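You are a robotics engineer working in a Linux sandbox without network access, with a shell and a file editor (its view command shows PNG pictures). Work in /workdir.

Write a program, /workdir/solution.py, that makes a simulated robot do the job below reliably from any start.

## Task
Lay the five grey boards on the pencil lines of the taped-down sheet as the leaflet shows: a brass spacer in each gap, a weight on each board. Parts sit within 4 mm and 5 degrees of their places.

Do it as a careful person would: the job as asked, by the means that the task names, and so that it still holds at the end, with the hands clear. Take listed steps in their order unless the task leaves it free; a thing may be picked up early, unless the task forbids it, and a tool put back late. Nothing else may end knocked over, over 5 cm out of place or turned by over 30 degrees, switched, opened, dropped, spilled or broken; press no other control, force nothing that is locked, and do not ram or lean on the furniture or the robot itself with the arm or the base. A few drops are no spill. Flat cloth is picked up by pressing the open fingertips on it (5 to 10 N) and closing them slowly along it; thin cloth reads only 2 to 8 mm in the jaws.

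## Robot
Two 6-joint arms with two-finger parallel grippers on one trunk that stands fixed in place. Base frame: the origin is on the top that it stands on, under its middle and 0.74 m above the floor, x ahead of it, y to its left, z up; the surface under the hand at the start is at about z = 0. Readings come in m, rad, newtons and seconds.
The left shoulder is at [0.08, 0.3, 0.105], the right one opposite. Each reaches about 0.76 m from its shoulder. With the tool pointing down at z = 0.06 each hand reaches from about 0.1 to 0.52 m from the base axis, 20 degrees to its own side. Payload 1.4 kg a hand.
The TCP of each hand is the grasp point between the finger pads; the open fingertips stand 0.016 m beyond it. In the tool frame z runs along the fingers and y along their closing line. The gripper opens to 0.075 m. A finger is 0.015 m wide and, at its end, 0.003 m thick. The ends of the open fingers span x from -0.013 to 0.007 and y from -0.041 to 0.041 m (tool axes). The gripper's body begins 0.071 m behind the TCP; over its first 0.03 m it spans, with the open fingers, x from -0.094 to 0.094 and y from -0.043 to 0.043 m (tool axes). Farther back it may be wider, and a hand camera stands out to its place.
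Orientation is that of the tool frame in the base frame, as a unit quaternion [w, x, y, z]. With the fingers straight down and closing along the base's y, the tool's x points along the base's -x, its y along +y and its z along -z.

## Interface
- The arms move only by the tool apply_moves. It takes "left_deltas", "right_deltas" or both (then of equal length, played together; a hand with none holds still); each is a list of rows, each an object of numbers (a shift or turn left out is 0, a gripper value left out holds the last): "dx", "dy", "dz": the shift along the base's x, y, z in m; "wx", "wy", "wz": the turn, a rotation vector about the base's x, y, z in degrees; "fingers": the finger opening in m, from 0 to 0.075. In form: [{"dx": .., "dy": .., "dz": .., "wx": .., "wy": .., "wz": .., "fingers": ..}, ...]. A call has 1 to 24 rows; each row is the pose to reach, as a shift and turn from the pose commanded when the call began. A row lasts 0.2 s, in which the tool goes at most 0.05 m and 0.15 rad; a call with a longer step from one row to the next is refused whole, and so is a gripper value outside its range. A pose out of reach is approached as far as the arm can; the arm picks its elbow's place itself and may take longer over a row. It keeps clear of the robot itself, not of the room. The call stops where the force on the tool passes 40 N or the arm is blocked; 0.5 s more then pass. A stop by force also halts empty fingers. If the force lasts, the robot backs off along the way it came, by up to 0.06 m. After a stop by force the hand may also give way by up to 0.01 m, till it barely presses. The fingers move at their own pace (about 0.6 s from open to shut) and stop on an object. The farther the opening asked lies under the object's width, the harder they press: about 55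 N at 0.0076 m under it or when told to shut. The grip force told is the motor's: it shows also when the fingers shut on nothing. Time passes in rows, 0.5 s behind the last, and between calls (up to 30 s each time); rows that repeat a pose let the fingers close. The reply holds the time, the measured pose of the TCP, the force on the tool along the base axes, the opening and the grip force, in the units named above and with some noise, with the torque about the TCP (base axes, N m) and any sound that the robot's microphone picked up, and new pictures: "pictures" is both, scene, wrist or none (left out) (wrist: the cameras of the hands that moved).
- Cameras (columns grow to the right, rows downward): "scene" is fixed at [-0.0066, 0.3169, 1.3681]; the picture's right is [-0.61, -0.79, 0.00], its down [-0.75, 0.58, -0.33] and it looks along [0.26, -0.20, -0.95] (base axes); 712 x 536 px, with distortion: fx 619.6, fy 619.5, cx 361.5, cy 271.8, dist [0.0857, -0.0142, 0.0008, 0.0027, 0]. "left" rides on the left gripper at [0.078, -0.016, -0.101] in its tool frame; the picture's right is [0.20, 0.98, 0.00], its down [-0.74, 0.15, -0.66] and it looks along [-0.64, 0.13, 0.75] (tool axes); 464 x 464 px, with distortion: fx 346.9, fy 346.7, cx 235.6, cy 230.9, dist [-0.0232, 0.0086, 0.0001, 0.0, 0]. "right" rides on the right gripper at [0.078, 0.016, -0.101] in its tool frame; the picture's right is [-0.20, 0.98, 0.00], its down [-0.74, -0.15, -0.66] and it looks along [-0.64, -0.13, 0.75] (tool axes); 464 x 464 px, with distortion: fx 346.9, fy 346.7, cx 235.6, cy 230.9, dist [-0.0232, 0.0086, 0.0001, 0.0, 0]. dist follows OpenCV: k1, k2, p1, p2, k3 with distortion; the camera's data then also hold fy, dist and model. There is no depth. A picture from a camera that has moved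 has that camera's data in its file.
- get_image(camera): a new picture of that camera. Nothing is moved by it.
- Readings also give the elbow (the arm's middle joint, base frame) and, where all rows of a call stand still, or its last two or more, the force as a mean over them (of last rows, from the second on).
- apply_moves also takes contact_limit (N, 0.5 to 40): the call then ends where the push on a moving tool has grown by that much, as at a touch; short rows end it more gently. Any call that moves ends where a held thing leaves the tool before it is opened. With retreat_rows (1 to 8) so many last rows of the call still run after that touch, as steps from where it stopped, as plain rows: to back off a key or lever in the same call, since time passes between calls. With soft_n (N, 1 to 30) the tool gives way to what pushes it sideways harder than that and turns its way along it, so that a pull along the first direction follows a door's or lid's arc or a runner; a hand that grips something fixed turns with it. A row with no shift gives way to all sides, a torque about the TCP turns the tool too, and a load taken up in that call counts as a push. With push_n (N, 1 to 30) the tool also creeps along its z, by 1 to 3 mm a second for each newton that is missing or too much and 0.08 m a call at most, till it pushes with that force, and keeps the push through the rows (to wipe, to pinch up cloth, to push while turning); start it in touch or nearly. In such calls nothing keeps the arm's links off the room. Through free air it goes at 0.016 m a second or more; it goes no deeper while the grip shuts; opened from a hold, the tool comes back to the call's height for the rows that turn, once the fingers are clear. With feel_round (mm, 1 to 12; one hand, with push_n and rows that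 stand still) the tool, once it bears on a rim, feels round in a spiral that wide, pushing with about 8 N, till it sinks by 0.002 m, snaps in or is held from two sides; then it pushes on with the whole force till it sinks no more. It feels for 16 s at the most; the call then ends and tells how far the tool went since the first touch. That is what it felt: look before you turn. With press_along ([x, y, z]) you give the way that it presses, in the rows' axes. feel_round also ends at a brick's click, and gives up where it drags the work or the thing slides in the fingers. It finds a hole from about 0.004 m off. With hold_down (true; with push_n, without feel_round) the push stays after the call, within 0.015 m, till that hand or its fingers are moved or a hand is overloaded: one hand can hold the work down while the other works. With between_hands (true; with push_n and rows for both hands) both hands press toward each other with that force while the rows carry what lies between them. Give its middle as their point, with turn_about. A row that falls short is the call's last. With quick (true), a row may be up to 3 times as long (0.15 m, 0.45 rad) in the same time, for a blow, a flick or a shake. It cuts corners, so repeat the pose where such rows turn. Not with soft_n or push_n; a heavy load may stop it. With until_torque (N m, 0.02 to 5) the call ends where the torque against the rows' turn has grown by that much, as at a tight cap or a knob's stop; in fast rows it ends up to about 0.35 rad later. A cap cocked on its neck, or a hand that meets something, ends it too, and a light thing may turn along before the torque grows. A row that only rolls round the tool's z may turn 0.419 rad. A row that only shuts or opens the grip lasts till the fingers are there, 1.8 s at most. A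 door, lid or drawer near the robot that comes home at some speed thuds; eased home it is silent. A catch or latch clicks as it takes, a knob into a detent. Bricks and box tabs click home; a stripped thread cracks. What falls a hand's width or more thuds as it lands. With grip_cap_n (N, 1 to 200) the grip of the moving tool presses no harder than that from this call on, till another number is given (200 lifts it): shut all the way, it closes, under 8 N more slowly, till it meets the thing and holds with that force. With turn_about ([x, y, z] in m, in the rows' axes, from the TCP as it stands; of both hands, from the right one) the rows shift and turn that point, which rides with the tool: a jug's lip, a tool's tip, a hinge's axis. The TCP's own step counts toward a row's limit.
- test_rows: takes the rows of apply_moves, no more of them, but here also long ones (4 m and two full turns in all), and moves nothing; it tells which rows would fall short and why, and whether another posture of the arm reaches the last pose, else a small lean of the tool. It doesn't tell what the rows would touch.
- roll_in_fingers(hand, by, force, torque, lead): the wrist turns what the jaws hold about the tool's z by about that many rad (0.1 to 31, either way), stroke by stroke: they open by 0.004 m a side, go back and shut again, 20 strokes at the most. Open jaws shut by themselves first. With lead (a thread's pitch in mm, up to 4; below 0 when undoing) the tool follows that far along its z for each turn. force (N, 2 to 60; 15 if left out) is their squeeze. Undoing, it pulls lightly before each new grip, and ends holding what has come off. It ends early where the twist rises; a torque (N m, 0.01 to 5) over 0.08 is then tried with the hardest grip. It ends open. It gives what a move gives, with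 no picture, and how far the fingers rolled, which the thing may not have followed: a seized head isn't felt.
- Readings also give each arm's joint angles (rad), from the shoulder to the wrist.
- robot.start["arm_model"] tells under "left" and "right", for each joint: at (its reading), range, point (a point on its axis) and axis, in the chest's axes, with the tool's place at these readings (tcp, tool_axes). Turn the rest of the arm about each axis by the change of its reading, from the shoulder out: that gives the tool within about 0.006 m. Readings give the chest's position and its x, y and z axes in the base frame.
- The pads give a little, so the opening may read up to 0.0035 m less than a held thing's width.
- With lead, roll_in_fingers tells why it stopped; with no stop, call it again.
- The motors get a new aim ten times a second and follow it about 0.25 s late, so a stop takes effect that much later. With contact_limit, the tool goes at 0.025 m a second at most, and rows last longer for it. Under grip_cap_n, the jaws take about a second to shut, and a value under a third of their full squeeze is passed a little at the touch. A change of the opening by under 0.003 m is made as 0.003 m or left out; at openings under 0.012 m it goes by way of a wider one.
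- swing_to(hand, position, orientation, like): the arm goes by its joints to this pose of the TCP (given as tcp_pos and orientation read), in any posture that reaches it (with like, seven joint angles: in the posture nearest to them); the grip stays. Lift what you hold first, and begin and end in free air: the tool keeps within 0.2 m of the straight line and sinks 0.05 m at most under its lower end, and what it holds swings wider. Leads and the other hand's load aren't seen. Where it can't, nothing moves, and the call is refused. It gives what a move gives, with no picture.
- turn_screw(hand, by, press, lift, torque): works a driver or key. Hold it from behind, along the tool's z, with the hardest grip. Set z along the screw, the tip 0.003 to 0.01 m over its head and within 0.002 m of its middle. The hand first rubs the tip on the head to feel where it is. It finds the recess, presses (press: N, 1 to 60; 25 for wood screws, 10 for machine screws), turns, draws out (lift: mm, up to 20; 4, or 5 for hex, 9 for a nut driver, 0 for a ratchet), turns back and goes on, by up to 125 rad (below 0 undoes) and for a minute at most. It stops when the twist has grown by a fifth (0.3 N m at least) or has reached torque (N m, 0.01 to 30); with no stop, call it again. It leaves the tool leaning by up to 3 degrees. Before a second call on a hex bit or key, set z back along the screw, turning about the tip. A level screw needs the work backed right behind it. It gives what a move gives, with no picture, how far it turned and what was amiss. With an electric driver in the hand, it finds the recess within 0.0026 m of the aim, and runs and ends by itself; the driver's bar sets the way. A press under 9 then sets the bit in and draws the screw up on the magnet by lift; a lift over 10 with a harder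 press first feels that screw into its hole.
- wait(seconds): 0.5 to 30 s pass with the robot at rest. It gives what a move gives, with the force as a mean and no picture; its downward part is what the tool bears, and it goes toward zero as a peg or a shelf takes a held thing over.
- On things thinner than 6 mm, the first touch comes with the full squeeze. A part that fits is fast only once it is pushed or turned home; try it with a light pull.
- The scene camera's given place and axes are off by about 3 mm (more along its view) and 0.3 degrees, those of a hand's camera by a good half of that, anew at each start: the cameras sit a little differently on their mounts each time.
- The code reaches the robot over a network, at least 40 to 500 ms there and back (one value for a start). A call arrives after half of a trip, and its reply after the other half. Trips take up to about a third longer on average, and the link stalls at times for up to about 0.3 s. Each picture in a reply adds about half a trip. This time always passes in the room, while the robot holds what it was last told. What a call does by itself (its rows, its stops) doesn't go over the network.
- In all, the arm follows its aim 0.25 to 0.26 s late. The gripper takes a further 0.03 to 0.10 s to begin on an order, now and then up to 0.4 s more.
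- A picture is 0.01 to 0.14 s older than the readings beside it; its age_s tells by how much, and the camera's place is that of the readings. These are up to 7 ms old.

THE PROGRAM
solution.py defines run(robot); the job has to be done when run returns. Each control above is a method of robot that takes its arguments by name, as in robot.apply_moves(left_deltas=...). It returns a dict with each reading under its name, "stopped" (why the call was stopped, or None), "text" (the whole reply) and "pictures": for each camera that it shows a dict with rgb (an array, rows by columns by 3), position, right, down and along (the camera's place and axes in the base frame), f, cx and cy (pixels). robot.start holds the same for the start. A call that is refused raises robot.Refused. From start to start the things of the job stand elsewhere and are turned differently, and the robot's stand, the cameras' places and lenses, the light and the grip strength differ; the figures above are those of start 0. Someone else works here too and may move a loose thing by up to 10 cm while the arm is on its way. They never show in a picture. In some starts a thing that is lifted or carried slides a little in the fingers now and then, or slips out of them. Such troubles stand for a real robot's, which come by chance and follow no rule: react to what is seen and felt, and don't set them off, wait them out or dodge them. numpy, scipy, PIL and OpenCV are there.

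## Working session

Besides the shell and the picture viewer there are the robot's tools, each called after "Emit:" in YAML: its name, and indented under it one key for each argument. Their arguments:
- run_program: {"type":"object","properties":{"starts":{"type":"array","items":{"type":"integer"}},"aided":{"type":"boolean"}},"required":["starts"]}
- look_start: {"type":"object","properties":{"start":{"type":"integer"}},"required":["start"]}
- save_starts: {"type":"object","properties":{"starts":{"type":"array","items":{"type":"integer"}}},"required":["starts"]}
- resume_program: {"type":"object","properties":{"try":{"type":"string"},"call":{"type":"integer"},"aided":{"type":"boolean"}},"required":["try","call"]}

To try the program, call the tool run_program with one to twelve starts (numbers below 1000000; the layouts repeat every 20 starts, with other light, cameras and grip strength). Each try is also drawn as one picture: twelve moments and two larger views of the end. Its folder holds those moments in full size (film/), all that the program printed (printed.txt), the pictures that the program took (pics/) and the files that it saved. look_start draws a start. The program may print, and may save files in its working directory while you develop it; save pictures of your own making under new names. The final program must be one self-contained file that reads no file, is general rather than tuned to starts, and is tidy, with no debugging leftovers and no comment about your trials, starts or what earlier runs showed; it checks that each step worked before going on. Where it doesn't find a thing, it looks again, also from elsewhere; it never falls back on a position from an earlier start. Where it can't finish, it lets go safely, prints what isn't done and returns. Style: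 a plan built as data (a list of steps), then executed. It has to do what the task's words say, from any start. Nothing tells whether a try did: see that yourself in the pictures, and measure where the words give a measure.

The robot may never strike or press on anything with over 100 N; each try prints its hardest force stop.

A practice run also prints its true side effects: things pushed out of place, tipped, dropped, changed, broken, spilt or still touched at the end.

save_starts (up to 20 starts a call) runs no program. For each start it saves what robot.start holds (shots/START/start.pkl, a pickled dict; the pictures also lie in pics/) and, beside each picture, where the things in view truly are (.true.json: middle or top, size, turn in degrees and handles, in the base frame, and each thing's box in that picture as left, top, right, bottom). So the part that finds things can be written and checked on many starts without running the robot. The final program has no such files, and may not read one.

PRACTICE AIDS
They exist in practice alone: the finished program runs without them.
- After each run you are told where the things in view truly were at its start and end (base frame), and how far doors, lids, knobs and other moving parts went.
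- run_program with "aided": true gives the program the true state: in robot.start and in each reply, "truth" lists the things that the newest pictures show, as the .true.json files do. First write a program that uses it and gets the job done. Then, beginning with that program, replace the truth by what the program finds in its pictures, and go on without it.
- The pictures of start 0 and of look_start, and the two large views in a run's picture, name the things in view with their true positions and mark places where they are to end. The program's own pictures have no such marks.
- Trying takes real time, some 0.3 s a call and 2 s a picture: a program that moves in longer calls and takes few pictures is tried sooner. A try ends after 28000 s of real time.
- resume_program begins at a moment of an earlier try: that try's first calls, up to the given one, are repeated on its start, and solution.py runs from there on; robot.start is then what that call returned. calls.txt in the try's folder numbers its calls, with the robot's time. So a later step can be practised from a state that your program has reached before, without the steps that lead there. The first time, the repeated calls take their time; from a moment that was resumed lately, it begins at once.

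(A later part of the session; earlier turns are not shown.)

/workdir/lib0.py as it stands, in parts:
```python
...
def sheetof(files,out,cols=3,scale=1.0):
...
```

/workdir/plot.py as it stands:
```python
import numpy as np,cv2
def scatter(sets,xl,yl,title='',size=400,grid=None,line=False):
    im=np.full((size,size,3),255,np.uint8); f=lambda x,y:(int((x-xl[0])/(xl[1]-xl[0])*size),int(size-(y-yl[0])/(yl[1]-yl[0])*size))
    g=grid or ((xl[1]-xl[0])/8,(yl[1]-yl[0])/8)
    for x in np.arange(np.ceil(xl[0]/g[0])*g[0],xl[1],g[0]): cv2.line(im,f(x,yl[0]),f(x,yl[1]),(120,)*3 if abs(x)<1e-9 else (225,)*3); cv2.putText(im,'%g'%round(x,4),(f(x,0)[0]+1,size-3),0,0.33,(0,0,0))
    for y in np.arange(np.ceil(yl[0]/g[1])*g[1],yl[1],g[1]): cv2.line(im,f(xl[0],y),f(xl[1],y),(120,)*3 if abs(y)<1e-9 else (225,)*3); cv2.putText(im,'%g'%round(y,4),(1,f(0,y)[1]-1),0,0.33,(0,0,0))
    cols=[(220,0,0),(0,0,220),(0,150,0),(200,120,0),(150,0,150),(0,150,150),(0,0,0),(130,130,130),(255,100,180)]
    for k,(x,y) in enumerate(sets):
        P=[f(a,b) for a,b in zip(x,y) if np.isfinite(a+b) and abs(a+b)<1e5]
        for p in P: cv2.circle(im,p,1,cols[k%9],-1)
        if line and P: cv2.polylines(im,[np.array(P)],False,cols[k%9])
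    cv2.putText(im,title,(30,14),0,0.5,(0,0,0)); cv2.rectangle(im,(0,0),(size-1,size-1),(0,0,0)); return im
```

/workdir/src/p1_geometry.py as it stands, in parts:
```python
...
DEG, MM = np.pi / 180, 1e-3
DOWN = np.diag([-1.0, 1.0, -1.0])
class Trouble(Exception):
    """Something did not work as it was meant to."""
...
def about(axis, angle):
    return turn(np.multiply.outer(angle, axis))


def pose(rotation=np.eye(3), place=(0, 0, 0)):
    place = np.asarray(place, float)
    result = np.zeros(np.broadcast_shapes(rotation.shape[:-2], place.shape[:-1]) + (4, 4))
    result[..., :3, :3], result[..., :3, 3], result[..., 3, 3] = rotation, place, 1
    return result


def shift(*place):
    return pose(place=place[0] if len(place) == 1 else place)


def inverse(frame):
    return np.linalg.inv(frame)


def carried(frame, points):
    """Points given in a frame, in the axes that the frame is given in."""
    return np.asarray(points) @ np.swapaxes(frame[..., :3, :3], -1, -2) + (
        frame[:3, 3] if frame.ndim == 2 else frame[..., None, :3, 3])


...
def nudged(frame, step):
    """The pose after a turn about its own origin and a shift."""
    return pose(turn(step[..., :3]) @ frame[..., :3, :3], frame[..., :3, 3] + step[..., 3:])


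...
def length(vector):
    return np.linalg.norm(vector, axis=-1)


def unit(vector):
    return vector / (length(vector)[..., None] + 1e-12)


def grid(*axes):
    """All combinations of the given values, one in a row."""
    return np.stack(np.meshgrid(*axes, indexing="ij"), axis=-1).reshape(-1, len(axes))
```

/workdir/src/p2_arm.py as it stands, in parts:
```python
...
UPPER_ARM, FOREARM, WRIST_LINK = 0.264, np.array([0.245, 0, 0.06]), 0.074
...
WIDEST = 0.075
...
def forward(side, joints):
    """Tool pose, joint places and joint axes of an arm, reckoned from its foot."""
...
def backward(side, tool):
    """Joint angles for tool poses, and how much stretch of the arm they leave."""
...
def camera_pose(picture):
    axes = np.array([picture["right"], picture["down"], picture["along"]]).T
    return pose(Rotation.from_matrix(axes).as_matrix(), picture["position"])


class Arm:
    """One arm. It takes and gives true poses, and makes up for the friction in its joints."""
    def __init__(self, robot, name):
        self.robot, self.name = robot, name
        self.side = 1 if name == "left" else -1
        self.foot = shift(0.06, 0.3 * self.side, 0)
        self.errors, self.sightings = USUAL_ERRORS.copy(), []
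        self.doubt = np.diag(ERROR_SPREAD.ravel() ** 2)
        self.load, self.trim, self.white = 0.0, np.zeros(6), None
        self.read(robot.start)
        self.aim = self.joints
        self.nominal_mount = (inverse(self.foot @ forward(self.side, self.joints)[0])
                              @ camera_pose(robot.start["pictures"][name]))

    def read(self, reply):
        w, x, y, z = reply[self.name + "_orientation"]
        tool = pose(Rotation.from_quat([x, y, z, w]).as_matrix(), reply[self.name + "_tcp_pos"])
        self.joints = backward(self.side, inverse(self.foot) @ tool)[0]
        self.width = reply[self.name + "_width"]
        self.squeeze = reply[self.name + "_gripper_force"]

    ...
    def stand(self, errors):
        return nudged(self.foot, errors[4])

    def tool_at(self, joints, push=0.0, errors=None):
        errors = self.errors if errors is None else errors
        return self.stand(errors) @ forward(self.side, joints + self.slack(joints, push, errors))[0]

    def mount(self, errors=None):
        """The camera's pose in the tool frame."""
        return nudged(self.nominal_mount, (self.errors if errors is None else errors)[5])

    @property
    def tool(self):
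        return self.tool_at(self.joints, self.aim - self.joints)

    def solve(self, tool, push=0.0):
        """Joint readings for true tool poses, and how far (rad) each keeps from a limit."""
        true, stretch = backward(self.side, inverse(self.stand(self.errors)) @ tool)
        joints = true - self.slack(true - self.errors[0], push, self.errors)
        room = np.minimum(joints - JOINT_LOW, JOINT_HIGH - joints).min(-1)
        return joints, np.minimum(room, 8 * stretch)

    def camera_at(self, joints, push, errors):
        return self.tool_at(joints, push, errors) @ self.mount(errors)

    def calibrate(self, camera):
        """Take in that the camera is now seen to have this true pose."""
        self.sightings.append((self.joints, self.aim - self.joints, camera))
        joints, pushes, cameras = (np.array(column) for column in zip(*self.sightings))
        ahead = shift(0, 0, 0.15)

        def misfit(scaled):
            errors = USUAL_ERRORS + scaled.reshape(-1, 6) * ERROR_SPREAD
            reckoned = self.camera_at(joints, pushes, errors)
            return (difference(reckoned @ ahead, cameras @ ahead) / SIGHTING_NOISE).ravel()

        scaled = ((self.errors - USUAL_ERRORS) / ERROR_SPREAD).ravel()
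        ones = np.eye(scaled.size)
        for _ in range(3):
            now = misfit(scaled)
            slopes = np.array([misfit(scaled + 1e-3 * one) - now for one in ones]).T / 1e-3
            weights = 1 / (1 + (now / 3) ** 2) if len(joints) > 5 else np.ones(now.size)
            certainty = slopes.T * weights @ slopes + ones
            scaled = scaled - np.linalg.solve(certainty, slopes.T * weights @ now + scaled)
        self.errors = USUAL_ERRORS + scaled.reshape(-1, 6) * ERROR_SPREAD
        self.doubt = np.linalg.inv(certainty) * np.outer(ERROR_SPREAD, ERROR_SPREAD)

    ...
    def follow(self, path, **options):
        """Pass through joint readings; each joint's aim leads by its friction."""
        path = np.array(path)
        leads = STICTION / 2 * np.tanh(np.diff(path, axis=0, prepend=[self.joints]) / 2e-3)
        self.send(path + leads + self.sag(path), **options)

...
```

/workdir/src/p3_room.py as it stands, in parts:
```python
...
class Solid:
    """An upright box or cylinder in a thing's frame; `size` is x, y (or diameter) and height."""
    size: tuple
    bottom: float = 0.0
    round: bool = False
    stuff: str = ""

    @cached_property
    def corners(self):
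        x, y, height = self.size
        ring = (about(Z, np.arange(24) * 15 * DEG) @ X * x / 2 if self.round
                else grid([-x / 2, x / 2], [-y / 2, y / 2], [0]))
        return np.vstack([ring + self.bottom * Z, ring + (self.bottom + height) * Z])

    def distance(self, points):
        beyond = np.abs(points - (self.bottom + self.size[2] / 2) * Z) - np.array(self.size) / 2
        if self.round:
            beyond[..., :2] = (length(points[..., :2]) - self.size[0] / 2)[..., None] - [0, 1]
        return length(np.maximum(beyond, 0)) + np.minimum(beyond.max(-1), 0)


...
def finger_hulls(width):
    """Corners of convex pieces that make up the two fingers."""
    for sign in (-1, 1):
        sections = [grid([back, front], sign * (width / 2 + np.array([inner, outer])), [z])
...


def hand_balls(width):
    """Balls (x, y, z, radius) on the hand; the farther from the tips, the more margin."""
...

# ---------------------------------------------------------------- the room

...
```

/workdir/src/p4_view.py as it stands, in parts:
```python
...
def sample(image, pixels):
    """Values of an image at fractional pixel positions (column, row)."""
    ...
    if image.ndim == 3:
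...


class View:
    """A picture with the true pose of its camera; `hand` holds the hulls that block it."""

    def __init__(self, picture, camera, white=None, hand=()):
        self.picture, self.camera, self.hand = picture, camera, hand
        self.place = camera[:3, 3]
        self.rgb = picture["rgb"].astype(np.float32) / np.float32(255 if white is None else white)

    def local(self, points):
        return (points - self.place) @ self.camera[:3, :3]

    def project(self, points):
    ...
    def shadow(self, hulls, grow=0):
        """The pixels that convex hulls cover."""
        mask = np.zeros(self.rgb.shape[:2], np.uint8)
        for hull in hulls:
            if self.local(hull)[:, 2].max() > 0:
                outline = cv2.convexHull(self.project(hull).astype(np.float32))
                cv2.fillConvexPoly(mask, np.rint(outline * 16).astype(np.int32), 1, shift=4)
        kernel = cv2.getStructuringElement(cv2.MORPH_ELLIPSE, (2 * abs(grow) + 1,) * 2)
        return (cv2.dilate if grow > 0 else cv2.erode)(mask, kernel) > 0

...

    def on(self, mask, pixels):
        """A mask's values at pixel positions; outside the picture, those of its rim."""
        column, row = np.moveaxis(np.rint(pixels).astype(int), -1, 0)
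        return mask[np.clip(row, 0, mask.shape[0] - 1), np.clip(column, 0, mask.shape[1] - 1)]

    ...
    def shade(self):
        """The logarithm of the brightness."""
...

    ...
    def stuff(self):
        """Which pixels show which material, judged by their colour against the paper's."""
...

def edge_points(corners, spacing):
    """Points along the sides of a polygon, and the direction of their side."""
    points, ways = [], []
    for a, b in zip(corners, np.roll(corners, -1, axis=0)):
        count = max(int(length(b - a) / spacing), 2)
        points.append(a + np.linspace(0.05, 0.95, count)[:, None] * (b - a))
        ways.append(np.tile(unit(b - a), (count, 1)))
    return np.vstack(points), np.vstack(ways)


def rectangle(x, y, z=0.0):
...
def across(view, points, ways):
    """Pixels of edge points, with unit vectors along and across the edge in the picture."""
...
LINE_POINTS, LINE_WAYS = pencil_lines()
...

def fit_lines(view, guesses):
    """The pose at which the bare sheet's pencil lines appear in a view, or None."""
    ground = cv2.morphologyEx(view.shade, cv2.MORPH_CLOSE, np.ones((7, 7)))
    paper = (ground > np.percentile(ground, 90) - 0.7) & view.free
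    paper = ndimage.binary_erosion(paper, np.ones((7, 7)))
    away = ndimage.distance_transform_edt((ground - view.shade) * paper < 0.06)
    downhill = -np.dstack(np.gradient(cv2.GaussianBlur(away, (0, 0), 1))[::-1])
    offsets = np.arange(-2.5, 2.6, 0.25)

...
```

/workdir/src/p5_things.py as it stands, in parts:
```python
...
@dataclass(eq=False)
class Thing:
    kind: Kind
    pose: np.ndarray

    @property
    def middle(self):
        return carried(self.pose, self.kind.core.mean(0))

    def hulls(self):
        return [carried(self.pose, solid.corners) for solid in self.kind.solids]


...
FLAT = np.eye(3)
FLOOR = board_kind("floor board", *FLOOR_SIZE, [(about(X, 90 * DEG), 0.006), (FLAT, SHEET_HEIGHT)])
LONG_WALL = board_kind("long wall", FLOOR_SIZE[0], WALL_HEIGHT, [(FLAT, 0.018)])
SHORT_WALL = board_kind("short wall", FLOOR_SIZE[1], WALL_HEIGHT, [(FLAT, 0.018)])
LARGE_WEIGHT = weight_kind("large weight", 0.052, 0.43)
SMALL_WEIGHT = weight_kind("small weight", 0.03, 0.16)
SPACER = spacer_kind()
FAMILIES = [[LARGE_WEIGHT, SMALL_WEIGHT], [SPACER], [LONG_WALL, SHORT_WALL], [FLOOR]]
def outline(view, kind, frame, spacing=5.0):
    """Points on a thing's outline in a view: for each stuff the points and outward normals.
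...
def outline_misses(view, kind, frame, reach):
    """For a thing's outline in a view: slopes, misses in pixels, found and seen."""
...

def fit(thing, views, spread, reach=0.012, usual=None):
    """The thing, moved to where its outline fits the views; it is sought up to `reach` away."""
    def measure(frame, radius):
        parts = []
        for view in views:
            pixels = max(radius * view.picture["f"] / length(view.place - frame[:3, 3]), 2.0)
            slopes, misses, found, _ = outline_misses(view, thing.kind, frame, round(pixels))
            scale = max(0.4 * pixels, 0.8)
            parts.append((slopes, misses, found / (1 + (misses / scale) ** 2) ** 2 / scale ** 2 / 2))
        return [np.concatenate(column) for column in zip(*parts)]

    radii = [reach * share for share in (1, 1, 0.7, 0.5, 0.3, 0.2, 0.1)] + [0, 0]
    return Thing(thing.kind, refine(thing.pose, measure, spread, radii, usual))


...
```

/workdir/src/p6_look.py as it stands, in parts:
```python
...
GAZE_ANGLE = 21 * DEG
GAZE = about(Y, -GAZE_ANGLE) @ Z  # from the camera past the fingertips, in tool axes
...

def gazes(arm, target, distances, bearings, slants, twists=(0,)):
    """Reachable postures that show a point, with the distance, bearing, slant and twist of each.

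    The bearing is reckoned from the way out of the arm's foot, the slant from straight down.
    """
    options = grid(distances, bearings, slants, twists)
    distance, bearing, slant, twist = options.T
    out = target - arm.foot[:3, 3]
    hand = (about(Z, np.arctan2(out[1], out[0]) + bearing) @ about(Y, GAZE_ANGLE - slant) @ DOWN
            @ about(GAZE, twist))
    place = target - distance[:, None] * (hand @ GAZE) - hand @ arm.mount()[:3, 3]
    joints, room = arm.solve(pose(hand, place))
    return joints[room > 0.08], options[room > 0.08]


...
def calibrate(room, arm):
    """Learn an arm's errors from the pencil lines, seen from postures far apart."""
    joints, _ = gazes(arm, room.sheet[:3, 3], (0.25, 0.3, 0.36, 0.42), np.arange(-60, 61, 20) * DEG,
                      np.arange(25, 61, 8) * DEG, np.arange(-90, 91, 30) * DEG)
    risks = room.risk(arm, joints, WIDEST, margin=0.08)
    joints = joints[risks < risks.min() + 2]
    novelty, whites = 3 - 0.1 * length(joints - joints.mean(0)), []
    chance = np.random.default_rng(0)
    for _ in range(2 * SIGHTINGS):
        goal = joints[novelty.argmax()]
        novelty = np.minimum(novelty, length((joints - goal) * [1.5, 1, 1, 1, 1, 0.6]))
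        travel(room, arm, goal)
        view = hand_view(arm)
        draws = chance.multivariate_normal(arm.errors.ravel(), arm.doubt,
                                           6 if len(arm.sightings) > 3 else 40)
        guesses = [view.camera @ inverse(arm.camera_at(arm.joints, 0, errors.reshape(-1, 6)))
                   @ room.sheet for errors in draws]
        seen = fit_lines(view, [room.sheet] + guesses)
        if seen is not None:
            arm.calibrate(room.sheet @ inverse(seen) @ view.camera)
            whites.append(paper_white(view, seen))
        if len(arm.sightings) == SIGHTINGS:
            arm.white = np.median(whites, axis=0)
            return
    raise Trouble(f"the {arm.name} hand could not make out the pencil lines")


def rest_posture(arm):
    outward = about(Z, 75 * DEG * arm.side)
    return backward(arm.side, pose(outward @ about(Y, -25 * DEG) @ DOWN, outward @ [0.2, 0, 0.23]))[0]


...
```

```bash
cd /workdir && python3 - <<'EOF'
s=open('src/p3_room.py').read()
i=s.index("# ---------------------------------------------------------------- the room")
s=s[:i]+'''def balls_on(hulls):
    """Points (x, y, z, 0) on the corners of hulls and midway between them."""
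    corners = [hull[::len(hull) // 16 + 1] for hull in hulls]
    points = np.vstack([(hull[:, None] + hull)[np.triu_indices(len(hull))] / 2 for hull in corners])
    cells = np.unique(np.rint(points / 0.012), axis=0, return_index=True)[1]
    return np.c_[points[cells], np.zeros(len(cells))]


# ---------------------------------------------------------------- the room

SHEET_HEIGHT, PAPER, MAT = 0.012, 0.29, 0.32
MAT_BLOCK = Solid((MAT, MAT, 0.1), -0.1)
STAND_POST = Solid((0.1, 0.1, 1.4), round=True)
ARM_COLUMN = Solid((0.11, 0.11, 0.15), round=True)
CELL, ROOM_CORNER, ROOM_CELLS = 0.01, np.array([-0.15, -0.75, 0.055]), (105, 151, 30)
LOW_CLUTTER, TALL_CLUTTER = 0.13, 0.3
TOUCH = 1000


class Room:
    """What the arms have to keep clear of: known things, and space not yet seen to be free."""

    def __init__(self, sheet, arms):
        self.sheet, self.things = sheet, []
        self.fixed = [(sheet, MAT_BLOCK), (np.eye(4), STAND_POST)]
        self.fixed += [(arm.foot, ARM_COLUMN) for arm in arms]
        cells = ROOM_CORNER + CELL * grid(*map(np.arange, ROOM_CELLS))
        beyond = carried(inverse(sheet), cells)[:, 0] > MAT / 2
        low = cells[:, 2] < np.where(beyond, TALL_CLUTTER, LOW_CLUTTER)
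        self.unseen = cells[low & (self.ground(cells) == 0)]

    def ground(self, points):
        """The height of the table or the sheet under points."""
        return SHEET_HEIGHT * (np.abs(carried(inverse(self.sheet), points)[..., :2]).max(-1) < MAT / 2)

    def clear_away(self, free):
        self.unseen = self.unseen[~free]
        self.__dict__.pop("depth", None)

    @cached_property
    def depth(self):
        """How deep each cell lies in unseen space (below zero: how far from it)."""
        full = np.zeros(ROOM_CELLS, bool)
        full[tuple(np.rint((self.unseen - ROOM_CORNER) / CELL).astype(int).T)] = True
        return CELL * np.where(full, ndimage.distance_transform_edt(full) - 0.5,
                               0.5 - ndimage.distance_transform_edt(~full))

    def clearance(self, points, ignore=None):
        """How far points keep from the table and from all that is known."""
        solids = self.fixed + [(thing.pose, solid) for thing in self.things
                               if thing is not ignore for solid in thing.kind.solids]
        least = points[..., 2].copy()
        low, high = points.min(-2), points.max(-2)
        for frame, solid in solids:
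            place = frame[:3, 3]
            near = length(place - np.clip(place, low, high)) < length(solid.size) + 0.06
            away = solid.distance(carried(inverse(frame), points[near]))
            least[near] = np.minimum(least[near], away)
        return least

    def intrusion(self, points, radii):
        """How far sets of balls reach into unseen space, with a margin."""
        cells = np.moveaxis((points - ROOM_CORNER) / CELL, -1, 0)
        depth = ndimage.map_coordinates(self.depth, cells, order=1, mode="nearest")
        under = np.maximum(ROOM_CORNER[2] - 0.03 - points[..., 2], 0)
        return np.maximum(depth - under + radii + 0.006, 0).max(-1)

    def risk(self, arm, joints, width, load=None, ignore=None, margin=0.02, floor=0.0):
        """A cost for each of some postures; it is over TOUCH where the arm would touch something."""
        hand = hand_balls(width)
        balls = hand if load is None else np.vstack([hand, load])
        places = carried(arm.stand(arm.errors), forward(arm.side, joints + arm.errors[0])[1])
        shoulder, elbow, knuckle = (places[:, None, i] for i in (1, 2, 3))
        points = carried(arm.tool_at(joints), balls[:, :3])
        share = np.clip(((points - shoulder) * (elbow - shoulder)).sum(-1) / UPPER_ARM ** 2, 0, 1)
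        own = (length(points - shoulder - share[..., None] * (elbow - shoulder)) - balls[:, 3]).min(1)
        forearm = knuckle + np.array([0, 0.2, 0.4])[:, None] * (elbow - knuckle)
        points, radii = np.hstack([points, forearm]), np.r_[balls[:, 3], [0.04] * 3]
        away = self.clearance(points, ignore) - radii
        tips = np.r_[balls[:, 2] > -0.02, [False] * 3]
        gaps = np.stack([away[:, tips].min(1) / (0.4 * margin), away[:, ~tips].min(1) / margin,
                         (own - 0.04) / 0.035])
        lowness = np.maximum(floor - (points[..., 2] - radii).min(1), 0)
        return ((20 * np.clip(1 - gaps, 0, 2) ** 2).sum(0) + TOUCH * (gaps.min(0) < 0)
                + 1000 * (self.intrusion(points, radii) + lowness))


# ---------------------------------------------------------------- ways through the room

def raised(arm, joints, rise):
    """A posture above this one; the tool tilts and draws in as far as reach demands."""
    tool = arm.tool_at(joints)
    out = unit((tool[:3, 3] - arm.foot[:3, 3]) * [1, 1, 0])
    tilt, back = grid(np.arange(0, 61, 6) * DEG, np.arange(0, 0.16, 0.02)).T
    steps = np.hstack([np.outer(tilt, np.cross(out, Z)), rise * Z - np.outer(back, out)])
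    postures, room = arm.solve(nudged(tool, steps))
    return postures[np.argmin(tilt + 8 * back + 100 * (room < 0.05))] if room.max() > 0.05 else joints


def best_way(room, arm, goal, width, carrying=None):
    """The lowest clear path of joint readings to a posture, and its cost."""
    load = None if carrying is None else balls_on(carrying.hulls(inverse(arm.tool)))
    ends = np.array([arm.joints, goal])
    heights = arm.tool_at(ends)[:, 2, 3]

    def risk(joints):
        return room.risk(arm, joints, width, load, carrying, floor=0.05)

    at_ends, options = risk(ends), []
    for level in (0, 0.085, 0.115, 0.15, 0.2, 0.26, 0.33):
        if level and level <= heights.min():
            continue
        above = [raised(arm, joints, level - height) if level > height else joints
                 for joints, height in zip(ends, heights)]
        for detour in ([], [rest_posture(arm, 20 * DEG)]):
            corners = np.array([ends[0], above[0], *detour, above[1], goal])
            samples = np.vstack([np.linspace(a, b, int(np.abs(b - a).max() / 0.04) + 2)
                                 for a, b in zip(corners, corners[1:])])
            risks = risk(samples)
            excused = at_ends * np.exp(-(length(samples[:, None] - ends) / 0.25) ** 4)
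            excess = np.maximum(risks - excused.max(1), 0).max()
            steps = length(np.diff(corners, axis=0))
            options.append((excess + risks.mean() + 10 * level + 5 * len(detour), corners[1:][steps > 0]))
            if excess < 5:
                break
        if options[-1][0] < 10 * level + 1:
            break
    return min(options, key=lambda option: option[0])


def travel(room, arm, goal, fingers=None, carrying=None):
    cost, path = best_way(room, arm, goal, max(arm.width, fingers or 0), carrying)
    if cost > 0.9 * TOUCH:
        raise Trouble(f"the {arm.name} arm has no clear way")
    if len(path):
        arm.follow(path, fingers=fingers)


def rest_posture(arm, bearing=75 * DEG):
    """The arm drawn in, with the hand high and turned out to its own side."""
    outward = about(Z, bearing * arm.side)
    return backward(arm.side, pose(outward @ about(Y, -25 * DEG) @ DOWN, outward @ [0.2, 0, 0.23]))[0]


'''
open('src/p3_room.py','w').write(s)

s=open('src/p4_view.py').read()
i=s.index("class View:"); j=s.index("    def local(self")
s=s[:i]+'''def materials(rgb):
    """Which pixels show which material, judged by their colour against the paper's."""
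    red, green, blue = np.moveaxis(np.log(cv2.GaussianBlur(rgb, (0, 0), 1.1) + 0.02), 2, 0)
    warm, tint = red - blue, green - (red + blue) / 2
    brass = tint > np.maximum(0.125, 0.035 + 0.15 * warm)
    iron = (tint > 0.06) & (warm < 0.15) & (green < -0.8)
    return {"brass": brass & ~iron, "iron": iron,
            "card": (warm > 0.095) & (warm < 0.27) & (np.abs(tint - 0.015) < 0.03),
            "wood": (warm > 0.35) & ~brass,
            "table": (warm < -0.025) & (tint < 0.035) & (green > -1.15)}


class View:
    """A picture with the true pose of its camera, which may be off by about `doubt`.

    `free` marks the pixels that are not blocked, at first by the hulls of the hand.
    """

    def __init__(self, picture, camera, white=None, hand=(), doubt=2 * MM):
        self.picture, self.camera, self.doubt = picture, camera, doubt
        rgb = picture["rgb"].astype(np.float32) / np.float32(255 if white is None else white)
        self.smooth, self.stuff = cv2.GaussianBlur(rgb, (0, 0), 0.6), materials(rgb)
        self.shade = np.log(cv2.GaussianBlur(rgb.mean(2), (0, 0), 0.7) + 0.02)
        self.free = np.pad(~self.shadow(hand, 4)[2:-2, 2:-2], 2)

    def but(self, **changes):
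        view = copy.copy(self)
        view.__dict__.update(changes)
        return view

    def past(self, things):
        """The view without what these things cover."""
        hulls = [hull for thing in things for hull in thing.hulls()]
        return self.but(free=self.free & ~self.shadow(hulls, 3))

    @property
    def place(self):
        return self.camera[:3, 3]

    def pixels_for(self, size, point):
        return size * self.picture["f"] / length(point - self.place)

'''+s[j:]
s=s.replace("mask = np.zeros(self.rgb.shape[:2], np.uint8)","mask = np.zeros(self.shade.shape, np.uint8)")
i=s.index("    @cached_property\n    def free"); j=s.index("    def on(self")
s=s[:i]+s[j:]
i=s.index("    @cached_property\n    def shade"); j=s.index("def edge_points")
s=s[:i]+'''    def shows(self, points, mask=True):
        """Whether points lie on free pixels, or on those free pixels that a mask marks."""
        return self.on(self.free & mask, self.project(points))


def hand_view(arm):
    picture = arm.robot.get_image(camera=arm.name)["pictures"][arm.name]
    tool, reach = arm.tool, arm.side * (arm.width / 2 + np.array([-0.034, 0.03]))
    hulls = [*finger_hulls(arm.width), grid([-0.02, 0.008], reach, [-0.074, -0.063]),
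             grid([-0.094, 0.004], [-0.048, 0.048], [-0.1, -0.071])]
    return View(picture, tool @ arm.mount(), arm.white, [carried(tool, hull) for hull in hulls])


def scene_view(robot, sheet=None):
    picture = robot.get_image(camera="scene")["pictures"]["scene"]
    view = View(picture, camera_pose(picture))
    return view if sheet is None else View(picture, view.camera, paper_white(view, sheet), doubt=5 * MM)


def paper_white(view, sheet):
    points = carried(sheet, grid(*[np.linspace(-0.12, 0.12, 25)] * 2, [0]))
    colours = sample(view.picture["rgb"], view.project(points[view.shows(points)]))
    return np.median(colours[colours.sum(1) >= np.percentile(colours.sum(1), 60)], axis=0)


def refine(start, measure, spread, reaches):
    """Fit a pose to picture measurements, which are sought less and less far from it.

    `spread` tells how far the pose may well be turned and shifted, and goes on for any further
    unknowns. `measure(pose, reach, *further)` gives slopes, misses and weights.
    """
    change, hold = np.zeros(len(spread)), 1 / np.asarray(spread) ** 2
    for reach in reaches:
        slopes, misses, weights = measure(nudged(start, change[:6]), reach, *change[6:])
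        change += np.linalg.solve(slopes.T * weights @ slopes + np.diag(hold),
                                  slopes.T * weights @ misses - hold * change)
    return nudged(start, change[:6]), change[6:]


'''+s[j:]
i=s.index("def fit_lines")
s=s[:i]+'''def line_misses(view, sheet, reach):
    """For the pencil lines in a view: slopes, misses in pixels, and where a line was found."""
    points, offsets = carried(sheet, LINE_POINTS), np.arange(-reach - 3, reach + 3.1, 0.5)
    pixels, along, normals = across(view, points, LINE_WAYS @ sheet[:3, :3].T)
    scan = pixels[:, None] + offsets[:, None] * normals[:, None]
    profile = np.mean([sample(view.shade, scan + k * along[:, None]) for k in range(-2, 3)], 0)
    free = ndimage.minimum_filter1d(view.on(view.free, scan), 13, axis=1)[:, 6:-6]
    sides = np.minimum(profile[:, :-12], profile[:, 12:])
    bare = np.abs(profile[:, :-12] - profile[:, 12:]) < 0.1
    dark = (sides - profile[:, 6:-6]) * (free & bare)
    best, rows = dark.argmax(1), np.arange(len(points))
    window = best[:, None] + np.arange(13)
    core = sides[rows, best, None] - 0.3 * dark[rows, best, None] - profile[rows[:, None], window]
    core = np.maximum(core, 0)
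    misses = (core * offsets[window]).sum(1) / (core.sum(1) + 1e-9)
    return view.slopes(points, normals, sheet[:3, 3]), misses, dark[rows, best] > 0.03


def fit_lines(view, guesses):
    """The pose at which the bare sheet's pencil lines appear in a view, or None."""
    ground = cv2.morphologyEx(view.shade, cv2.MORPH_CLOSE, np.ones((7, 7)))
    paper = (ground > np.percentile(ground, 90) - 0.7) & view.free
    paper = ndimage.binary_erosion(paper, np.ones((7, 7)))
    away = ndimage.distance_transform_edt((ground - view.shade) * paper < 0.06)
    downhill = -np.dstack(np.gradient(cv2.GaussianBlur(away, (0, 0), 1))[::-1])

    def roughly(sheet, reach):
        points = carried(sheet, LINE_POINTS[::3])
        pixels = view.project(points)
        misses = sample(away, pixels)
        weights = view.on(paper, pixels) / (1 + (misses / reach) ** 2) ** 2 / reach ** 2
        return view.slopes(points, sample(downhill, pixels), sheet[:3, 3]), misses, weights

    def agreement(sheet):
        pixels = view.project(carried(sheet, LINE_POINTS))
        return (view.on(paper, pixels) * (np.exp(-sample(away, pixels) ** 2 / 2) - 0.4)).sum()

    def finely(sheet, reach):
        slopes, misses, found = line_misses(view, sheet, 1)
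        return slopes, misses, 10 * found / (1 + (misses / reach) ** 2)

    spread = [0.06] * 3 + [0.03] * 3
    tries = [refine(guess, roughly, spread, (20, 12, 8, 5, 4, 3, 2, 2, 1.5))[0] for guess in guesses]
    sheet = refine(max(tries, key=agreement), finely, spread, (1, 1, 0.5, 0.5, 0.5))[0]
    _, misses, found = line_misses(view, sheet, 1)
    matched, in_sight = (found & (np.abs(misses) < 0.5)).sum(), view.shows(carried(sheet, LINE_POINTS)).sum()
    return sheet if matched > max(0.65 * in_sight, 0.45 * len(LINE_POINTS)) else None


'''
open('src/p4_view.py','w').write(s)

s=open('src/p5_things.py').read()
s=s.replace('''class Thing:
    kind: Kind
    pose: np.ndarray
''','''class Thing:
    kind: Kind
    pose: np.ndarray
    laid: bool = False
''')
s=s.replace('''    def hulls(self):
        return [carried(self.pose, solid.corners) for solid in self.kind.solids]
''','''    @property
    def flat(self):
        return self.kind.stuff == "card" and abs(self.pose[2, 2]) > 0.95

    def hulls(self, frame=np.eye(4)):
        return [carried(frame @ self.pose, solid.corners) for solid in self.kind.solids]
''')
s=s.replace('''[(about(X, 90 * DEG), 0.006), (FLAT, SHEET_HEIGHT)])''','''[(about(X, 90 * DEG), 0.006), (FLAT, 0)])''')
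s=s.replace("[(FLAT, 0.018)]","[(FLAT, 0.02), (FLAT, 0)]")
i=s.index("def fit(thing")
s=s[:i]+'''def trusted(misses, found, reach):
    """Weights for misses that were sought so many pixels far; large ones count little."""
    scale = max(0.4 * reach, 0.8)
    return found / (1 + (misses / scale) ** 2) ** 2 / scale ** 2 / 2


def fit(thing, views, spread, reach=0.012):
    """Where a thing's outline fits views best, and the share of it that they bear out.

    It is sought up to `reach` away, and each view may be shifted by about its doubt.
    """
    def misses_in(frame, radius, offsets):
        for view, offset in zip(views, np.reshape(offsets, (-1, 3))):
            pixels = max(view.pixels_for(radius, frame[:3, 3]), 2.0)
            yield pixels, *outline_misses(view, thing.kind, shift(offset) @ frame, round(pixels))

    def measure(frame, radius, *offsets):
        parts = []
        for own, (pixels, slopes, misses, found, _) in zip(np.eye(len(views)), misses_in(frame, radius, offsets)):
            parts.append((np.hstack([slopes, np.kron(own, slopes[:, 3:])]), misses,
                          trusted(misses, found, pixels)))
        return [np.concatenate(column) for column in zip(*parts)]

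    radii = [reach * share for share in (1, 1, 0.7, 0.5, 0.3, 0.2, 0.1)] + [0, 0]
    doubts = np.repeat([view.doubt for view in views], 3)
    frame, offsets = refine(thing.pose, measure, np.r_[spread, doubts], radii)
    borne, in_sight = 0, 0.1
    for view, (_, _, misses, found, seen) in zip(views, misses_in(frame, 0, offsets)):
        scale = 0.9 + view.pixels_for(0.5 * MM, frame[:3, 3])
        borne += (found * seen * np.exp(-(misses / scale) ** 2 / 2)).mean()
        in_sight += seen.mean()
    return frame, borne / in_sight


def rest_spread(kind):
    """How far a thing that was roughly found may be turned and shifted."""
    tilt = 0.3 if kind is SPACER else 0.03
    return np.array([tilt, tilt, 0.3, 0.02, 0.02, 0.004])


def unblocked(room, views, thing):
    """The views without what other things cover of this one."""
    def nearer(view, other):
        if other.flat or thing.flat:
            return not other.flat
        return length(other.middle - view.place) < length(thing.middle - view.place)

    return [view.past([other for other in room.things if other is not thing and nearer(view, other)])
            for view in views]


def best_views(room, views, thing, count=3):
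    """The nearest views that show most of a thing."""
    core = carried(thing.pose, thing.kind.core)
    views = unblocked(room, [view for view in views if view.shows(core).mean() > 0.4], thing)
    worth = np.array([view.shows(core).mean() / length(view.place - thing.middle) for view in views])
    return [views[i] for i in np.argsort(-worth)[:count] if views[i].shows(core).mean() > 0.4]


def identify(room, family, spot, views):
    """The thing of a family that best explains the views near a spot, and how well it does."""
    span = 0.012 if family[0].stuff != "card" else 0.036
    base = spot * [1, 1, 0] + room.ground(spot) * Z
    shifts = pose(place=base + grid(*[np.linspace(-span, span, 7)] * 2, [0]))
    yaws = pose(about(Z, np.arange(0, 360, 15) * DEG))
    tries = []
    for kind in family:
        for rank, rest in enumerate(kind.rests):
            turns = yaws[:1 if kind.solids[0].round else 12] if rest[2, 2] > 0.999 else yaws
            frames = shifts[:, None] @ turns @ rest
            cores = carried(frames, kind.core)
            shares = sum(view.shows(cores, view.stuff[kind.stuff]).mean(-1) for view in views)
            shares -= length(frames[..., :2, 3] - spot[:2])
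            for column in np.argsort(-shares.max(0))[:2]:
                guess = Thing(kind, frames[shares[:, column].argmax(), column])
                frame, borne = fit(guess, views, rest_spread(kind))
                tries.append((borne - 0.03 * (rank > 0), Thing(kind, frame)))
    return max(tries, key=lambda entry: entry[0])


def detect(room, family, views, spots):
    """Add to the room the things of a family that views show on a grid of spots."""
    kind = family[0]
    points = spots + (room.ground(spots) + carried(kind.rests[0], kind.core.mean(0))[2])[..., None] * Z
    votes, voters = np.zeros(points.shape[:2]), np.full(points.shape[:2], 3.0)
    for view in views:
        view = view.past([thing for thing in room.things if thing.kind in family or not thing.flat])
        pixels = view.project(points)
        say = view.on(view.free, pixels) / length(points - view.place) ** 2
        votes += say * view.on(view.stuff[kind.stuff], pixels)
        voters += say
    votes = ndimage.gaussian_filter(votes / voters, 3 if kind.stuff == "card" else 1.2)
    for _ in range(16):
        peak = np.unravel_index(votes.argmax(), votes.shape)
        if votes[peak] < 0.3:
            break
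        spot = points[peak]
        votes[length(points - spot) < (0.045 if kind.stuff == "card" else 0.022)] = 0
        near = [view for view in views if view.shows(spot, view.stuff[kind.stuff])]
        near = best_views(room, near, Thing(kind, shift(spot * [1, 1, 0]) @ kind.rests[0]))
        if not near:
            continue
        borne, thing = identify(room, family, spot, near)
        if borne > 0.5 and not any(overlap(thing, other) for other in room.things):
            room.things.append(thing)
            for solid in thing.kind.solids:
                votes[solid.distance(carried(inverse(thing.pose), points)) < 0.012] = 0


def overlap(thing, other):
    """Whether two things are too much in one place to be both there."""
    core = carried(inverse(other.pose) @ thing.pose, thing.kind.core)
    away = np.min([solid.distance(core) for solid in other.kind.solids], axis=0)
    return (away < (0.008 if thing.kind.stuff == other.kind.stuff else 0)).mean() > 0.3


def take_stock(room, views, spots):
    """Bring the room's loose things up to date with views of the region round some spots."""
    for thing in [thing for thing in room.things if not thing.laid]:
        near = best_views(room, views, thing)
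        if near and length(spots - thing.middle * [1, 1, 0]).min() < 0.04:
            thing.pose, borne = fit(thing, near, rest_spread(thing.kind) / 2, 0.008)
            if borne < 0.45:
                room.things.remove(thing)
    xs, ys = (np.arange(column.min() - 0.04, column.max() + 0.04, 0.004) for column in spots.T[:2])
    for family in FAMILIES:
        detect(room, family, views, grid(xs, ys, [0]).reshape(len(xs), len(ys), 3))
    for thing in room.things:
        local = carried(inverse(thing.pose), room.unseen)
        room.clear_away(thing.kind.solids[0].distance(local) < 0.035)
    for view in views:
        carve(room, view)


def carve(room, view):
    """Mark as free the space through which a view shows the table or something low on it."""
    parts = ndimage.binary_dilation(view.stuff["wood"] | view.stuff["brass"] | view.stuff["iron"], iterations=3)
    hulls = [carried(room.sheet, rectangle(MAT, MAT))]
    hulls += [hull for thing in room.things for hull in thing.hulls() if hull[:, 2].max() < 0.06]
    low = view.stuff["table"] | parts | view.shadow(hulls, 4)
    low = (cv2.medianBlur(low.astype(np.uint8), 3) > 0) & view.free
    room_round = view.on(ndimage.distance_transform_edt(low), view.project(room.unseen))
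    room.clear_away(room_round > view.pixels_for(0.005 + view.doubt, room.unseen))


'''
open('src/p5_things.py','w').write(s)

s=open('src/p6_look.py').read()
i=s.index("def gazes"); j=s.index("def calibrate")
s=s[:i]+'''def gazes(arm, targets, distances, bearings, slants, twists=(0,)):
    """Reachable postures that show points from these distances, bearings, slants and twists.

    The bearing is reckoned from the way out of the arm's foot, the slant from straight down.
    """
    index, distance, bearing, slant, twist = grid(range(len(targets)), distances, bearings, slants, twists).T
    target = np.asarray(targets)[index.astype(int)]
    out = target - arm.foot[:3, 3]
    hand = (about(Z, np.arctan2(out[:, 1], out[:, 0]) + bearing * DEG)
            @ about(Y, GAZE_ANGLE - slant * DEG) @ DOWN @ about(GAZE, twist * DEG))
    place = target - distance[:, None] * (hand @ GAZE) - hand @ arm.mount()[:3, 3]
    joints, room = arm.solve(pose(hand, place))
    return joints[room > 0.08]


'''+s[j:]
s=s.replace('''    joints, _ = gazes(arm, room.sheet[:3, 3], (0.25, 0.3, 0.36, 0.42), np.arange(-60, 61, 20) * DEG,
                      np.arange(25, 61, 8) * DEG, np.arange(-90, 91, 30) * DEG)''','''    joints = gazes(arm, [room.sheet[:3, 3]], (0.25, 0.3, 0.36, 0.42), range(-60, 61, 20),
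                   range(25, 61, 8), range(-90, 91, 30))''')
i=s.index("def rest_posture")
s=s[:i]+'''def park(room, arm):
    if length(arm.joints - rest_posture(arm)) > 0.1:
        travel(room, arm, rest_posture(arm), WIDEST)


def survey(room, arm, spots, needs, distances, chance):
    """Views that show spots from several sides, as often as each needs; `needs` is used up."""
    targets = chance.choice(len(spots), 90, p=needs / needs.sum())
    targets = spots[targets] + chance.normal(0, 0.015, (90, 3)) * [1, 1, 0]
    joints = gazes(arm, targets, distances, (-50, -20, 10, 40) + chance.uniform(0, 10, 4), (18, 32, 46, 58))
    cameras = arm.tool_at(joints) @ arm.mount()
    rays = spots + 0.02 * Z - cameras[:, None, :3, 3]
    sight = arm.sight.shows(rays @ cameras[:, :3, :3])
    rays, away = unit(rays), length(rays)
    worth = sight * np.minimum(distances[-1] / away, 1) ** 2 * np.clip(-1.5 * rays[..., 2], 0, 1)
    views = []
    while len(joints) and len(views) < 16:
        gains = np.minimum(worth, needs).sum(1)
        best = np.argsort(-gains)[:60]
        gains = gains[best] / (1 + room.risk(arm, joints[best], WIDEST, margin=0.04) / 3)
        if gains.max() < 2:
            break
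        chosen = best[gains.argmax()]
        travel(room, arm, joints[chosen], WIDEST)
        views.append(hand_view(arm))
        carve(room, views[-1])
        needs -= np.minimum(worth[chosen], needs)
        worth *= np.minimum(length(rays - rays[chosen]) / 0.35, 1) ** (worth[chosen] > 0)
    return views


def look_round(room, arms, spots, needs, distances, chance):
    """Survey spots, each with the nearer arm, and take stock of what is there."""
    away = np.array([length(spots - arm.foot[:3, 3]) + 0.08 * arm.side for arm in arms])
    views = []
    for index, arm in enumerate(arms):
        own = needs * (away.argmin(0) == index)
        if own.sum() > 0.15 * min(needs.sum(), 50):
            park(room, arms[1 - index])
            views += survey(room, arm, spots, own, distances, chance)
    take_stock(room, views, spots[needs > 0])


def search(room, arms, kinds, thorough, chance):
    """Look for things of some kinds wherever the scene camera shows that they might be."""
    for arm in arms:
        park(room, arm)
    scene = scene_view(arms[0].robot, room.sheet)
    carve(room, scene)
    scene = scene.past(room.things)
    spots = grid(np.arange(-0.06, 0.73, 0.03), np.arange(-0.6, 0.7, 0.03), [0])
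    away = np.min([length(spots - arm.foot[:3, 3]) for arm in arms], axis=0)
    spots = spots[(away > 0.08) & (away < 0.72)]
    patches = spots[:, None] + grid(*[np.linspace(-0.018, 0.018, 7)] * 2, [0.02])
    likely = scene.shows(patches, np.any([scene.stuff[kind.stuff] for kind in kinds], 0)).mean(1) > 0.08
    hidden = scene.shows(patches, ~scene.stuff["table"]).mean(1) > 0.3
    needs = np.where(likely, 1.8, hidden * (0.8 if thorough else 0.0))
    if needs.any():
        look_round(room, arms, spots, needs, (0.26, 0.33), chance)


'''
s=s.replace('''            arm.white = np.median(whites, axis=0)
''','''            arm.white, arm.sight = np.median(whites, axis=0), view.but(camera=np.eye(4))
''')
open('src/p6_look.py','w').write(s)
s=open('src/p2_arm.py').read()
s=s.replace('''        self.load, self.trim, self.white = 0.0, np.zeros(6), None
''','''        self.load, self.trim = 0.0, np.zeros(6)
        self.white = self.sight = None  # the paper's colour, and the camera's field, in its pictures
''')
open('src/p2_arm.py','w').write(s)
EOF
cat > dl.py <<'EOF'
import pickle,glob,json,time,sys
for _f in sorted(glob.glob('/workdir/src/p*.py')): exec(compile(open(_f).read(),_f,'exec'))
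import lib0
from lib0 import sheetof
from plot import scatter
np.set_printoptions(precision=2,suppress=True,linewidth=170)
def alltruth(n):
    out=[]
    for f in glob.glob(f'/workdir/shots/{n%20}/pics/*.true.json'):
        for t in json.load(open(f))['things']:
            if not any(o['name']==t['name'] and length(np.array(o['centre'])-t['centre'])<0.004 for o in out): out.append(t)
    return out
SHEETS=[(.375,.06),(.375,.16),(.375,.16),(.375,.16),(.325,.01),(.375,.26),(.225,.16),(.325,.21),(.375,.06),(.375,.06),(.375,.01),(.375,.26),(.375,.06),(.375,.26),(.375,.16),(.375,.06),(.275,.11),(.275,.21),(.325,.06),(.375,.26)]
def toworld(sheet,n): return sheet@inverse(shift(*SHEETS[n%20],SHEET_HEIGHT))
def mkview(e,white=None):
    p=dict(e['picture'],rgb=cv2.imdecode(e['picture']['rgb'],1)); v=View(p,e['camera'],e['white'] if white is None else white,e['hand']); v.tag=e['tag']; v.name=e['name']; v.e=e; return v
class FakeRobot:
    def __init__(s,n): s.start=pickle.load(open(f'/workdir/shots/{n%20}/start.pkl','rb'))
def mkarms(n,d=None):
    arms=[Arm(FakeRobot(n),k) for k in('left','right')]
    for a in arms:
        if d and a.name in d: a.errors=d[a.name]['errors']; a.nominal_mount=d[a.name]['mount']; a.white=d[a.name]['white']
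    return arms
def loadrun(run):
    d=pickle.load(open(f'/workdir/runs/{run}/data.pkl','rb')); n=int(run.split('start')[1]); V=[]
    for e in d['views']:
        if e['tag']=='cal': continue
        v=mkview(e)
        if e['name']=='scene': v=mkview(e,paper_white(v,d['sheet'])); v.doubt=0.005
        V.append(v)
    W=toworld(d['sheet'],n); T=alltruth(n)
    for t in T: t['at']=carried(W,t['centre'])
    return d,V,T
def show(v,gamma=0.75): return (255*np.clip(v.smooth*0.9,0,1)**gamma).astype(np.uint8)
RUNS=[f'007_start{n}' for n in (0,1,3,5,10,11,12,13,16,18)]
KN={'grey floor board':FLOOR,'long wall board':LONG_WALL,'short wall board':SHORT_WALL,'brass spacer':SPACER,'large iron weight':LARGE_WEIGHT,'small iron weight':SMALL_WEIGHT}
KK={k.name:k for k in KN.values()}
def bbmid(th):
    c=np.vstack([s.corners for s in th.kind.solids]); return carried(th.pose,(c.min(0)+c.max(0))/2)
def overlay(v,things,ctr=None,half=60,z=3,col=(255,0,0)):
    c=np.array([232,232.]) if ctr is None else v.project(ctr); x0,y0=(c-half).round()
    A=np.array([[z,0,(-x0+.5)*z-.5],[0,z,(-y0+.5)*z-.5]]); im=cv2.warpAffine(show(v),A,(int(2*half*z),)*2,flags=cv2.INTER_CUBIC)
    for th in things:
        for st,rows in outline(v,th.kind,th.pose,2).items():
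            for u in v.project(rows[:,:3])@A[:,:2].T+A[:,2]: cv2.circle(im,tuple(np.rint(u*16).astype(int)),14,col,-1,cv2.LINE_AA,4)
    return im
def compare(things,T):
    used=set(); out=[]
    for t in T:
        if t['name'] not in KN: continue
        c=[th for th in things if th.kind is KN[t['name']] and length(bbmid(th)-t['at'])<0.03]
        if not c: out.append(f"MISS {t['name']} {t['centre']}"); continue
        th=c[0]; used.add(th); e=(bbmid(th)-t['at'])*1e3; tilt=np.degrees(np.arccos(min(1,abs(th.pose[2,2]) if th.kind.stuff=='card' else th.pose[2,2])))
        if length(e)>4 or abs(tilt-t['tilt'])>8: out.append(f"{th.kind.name} {e.round(1)} {round(tilt)} {t['tilt']}")
    for th in things:
        if th not in used: out.append(f"EXTRA {th.kind.name} {(th.middle*1e3).round()}")
    return '; '.join(out)
def heightmap(room,things=()):
    h=np.zeros(ROOM_CELLS[:2]); ij=np.rint((room.unseen-ROOM_CORNER)/CELL).astype(int); np.maximum.at(h,(ij[:,0],ij[:,1]),room.unseen[:,2])
    im=cv2.applyColorMap(np.clip(h/0.3*255,0,255).astype(np.uint8),cv2.COLORMAP_TURBO)[::-1,::-1,::-1]; im=cv2.resize(im,None,fx=3,fy=3,interpolation=cv2.INTER_NEAREST).copy()
    px=lambda P:np.rint(np.c_[(ROOM_CELLS[1]-.5-(P[:,1]-ROOM_CORNER[1])/CELL)*3,(ROOM_CELLS[0]-.5-(P[:,0]-ROOM_CORNER[0])/CELL)*3]).astype(np.int32)
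    cv2.polylines(im,[px(carried(room.sheet,rectangle(MAT,MAT)))],True,(255,255,255))
    for th in room.things: cv2.polylines(im,[cv2.convexHull(px(np.vstack(th.hulls())))],True,(255,255,0))
    return im
EOF
cat > t5.py <<'EOF'
from dl import *
ims=[]
for run in sys.argv[1:] or RUNS:
    d,V,T=loadrun(run); t0=time.time(); H=[v for v in V if v.name!='scene']
    room=Room(d['sheet'],mkarms(0)); carve(room,V[0])
    take_stock(room,H,grid([-.06,.71],[-.58,.64],[0]))
    print(run,'%.0fs'%(time.time()-t0),len(room.things),compare(room.things,T),flush=True); ims.append(heightmap(room))
sheetof(ims,'v/s.png',4)
EOF
python3 t5.py 007_start{0,1,3,5,10,11,13,16}
```

```text
007_start0 23s 13 spacer [ 6.8  1.5 -5.8] 13 13; spacer [ 5.8  0.5 -4. ] 2 0; spacer [ 3.5  1.5 -5.4] 19 16; spacer [5.7 3.9 5.1] 18 0; large weight [ 5.9  0.  -3.9] 0 0; small weight [ 6.5 -2.6 -5. ] 1 0; MISS small iron weight [0.589, -0.29, 0.022]
007_start1 24s 11 floor board [10.5 -3.8 -3.8] 84 90; spacer [ 2.7  3.1 -7. ] 5 0; spacer [ 6.2  3.7 -6.6] 2 0; MISS brass spacer [0.201, -0.232, 0.012]; MISS large iron weight [0.168, -0.078, 0.022]; MISS small iron weight [0.589, -0.249, 0.022]
007_start3 22s 11 floor board [ 6.4  0.7 -0.7] 85 90; MISS brass spacer [0.147, -0.164, 0.012]; spacer [ 3.1  2.3 -5.7] 15 13; small weight [ 2.3  0.3 -3.8] 1 0; MISS small iron weight [0.189, -0.11, 0.022]; EXTRA large weight [532. -93.  20.]; EXTRA small weight [459. -63.  21.]; EXTRA small weight [ 439. -120.   21.]; EXTRA spacer [367. -38.   6.]
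007_start5 28s 14 spacer [ 3.8  0.5 -2.7] 3 0; spacer [ 0.9 -0.1  4.2] 2 0; spacer [10.1  2.7 -6.8] 1 0; spacer [ 2.9  1.4 -2.7] 2 0; large weight [ 4.1  1.2 -3.9] 0 0; small weight [ 3.1  0.2 -2.6] 1 0; small weight [-0.8  4.5 -3.1] 1 0
007_start10 27s 14 long wall [9.4 0.3 0.3] 0 0; spacer [ 3.1  1.  -3. ] 105 105; spacer [ 5.1 -0.9 -3.8] 3 0; spacer [ 3.7 -1.8 -4.3] 2 0; large weight [ 4.3 -1.  -3. ] 0 0; small weight [ 4.3 -1.3 -3.5] 1 0; small weight [ 3.7  0.3 -4.6] 1 0; small weight [ 3.2 -0.5 -2.4] 1 0
007_start11 26s 14 spacer [ 1.9  2.5 -4.7] 4 0; spacer [ 3.  -0.2 -2.9] 3 0; large weight [ 3.1  1.4 -4.1] 0 0; small weight [ 1.5  4.5 -3.8] 1 0; small weight [ 3.   0.2 -5. ] 1 0
007_start13 26s 13 floor board [ 7.7  1.5 -1. ] 86 90; spacer [ 4.5  1.  -6.2] 2 0; large weight [ 4.5  0.9 -4.7] 0 0; small weight [ 2.3  1.4 -4.2] 0 0; MISS small iron weight [0.16, 0.153, 0.022]; small weight [ 4.   0.2 -5.7] 1 0
007_start16 22s 12 floor board [ 6.3 -0.5  0. ] 86 87; MISS short wall board [0.215, 0.353, 0.021]; spacer [ 4.2  5.1 -6.4] 2 0; MISS brass spacer [0.213, -0.219, 0.021]; spacer [5.9 0.5 6.2] 18 0; spacer [-0.4  2.8 -3.4] 2 0; small weight [ 5.4 -2.6 -5.1] 1 0
```

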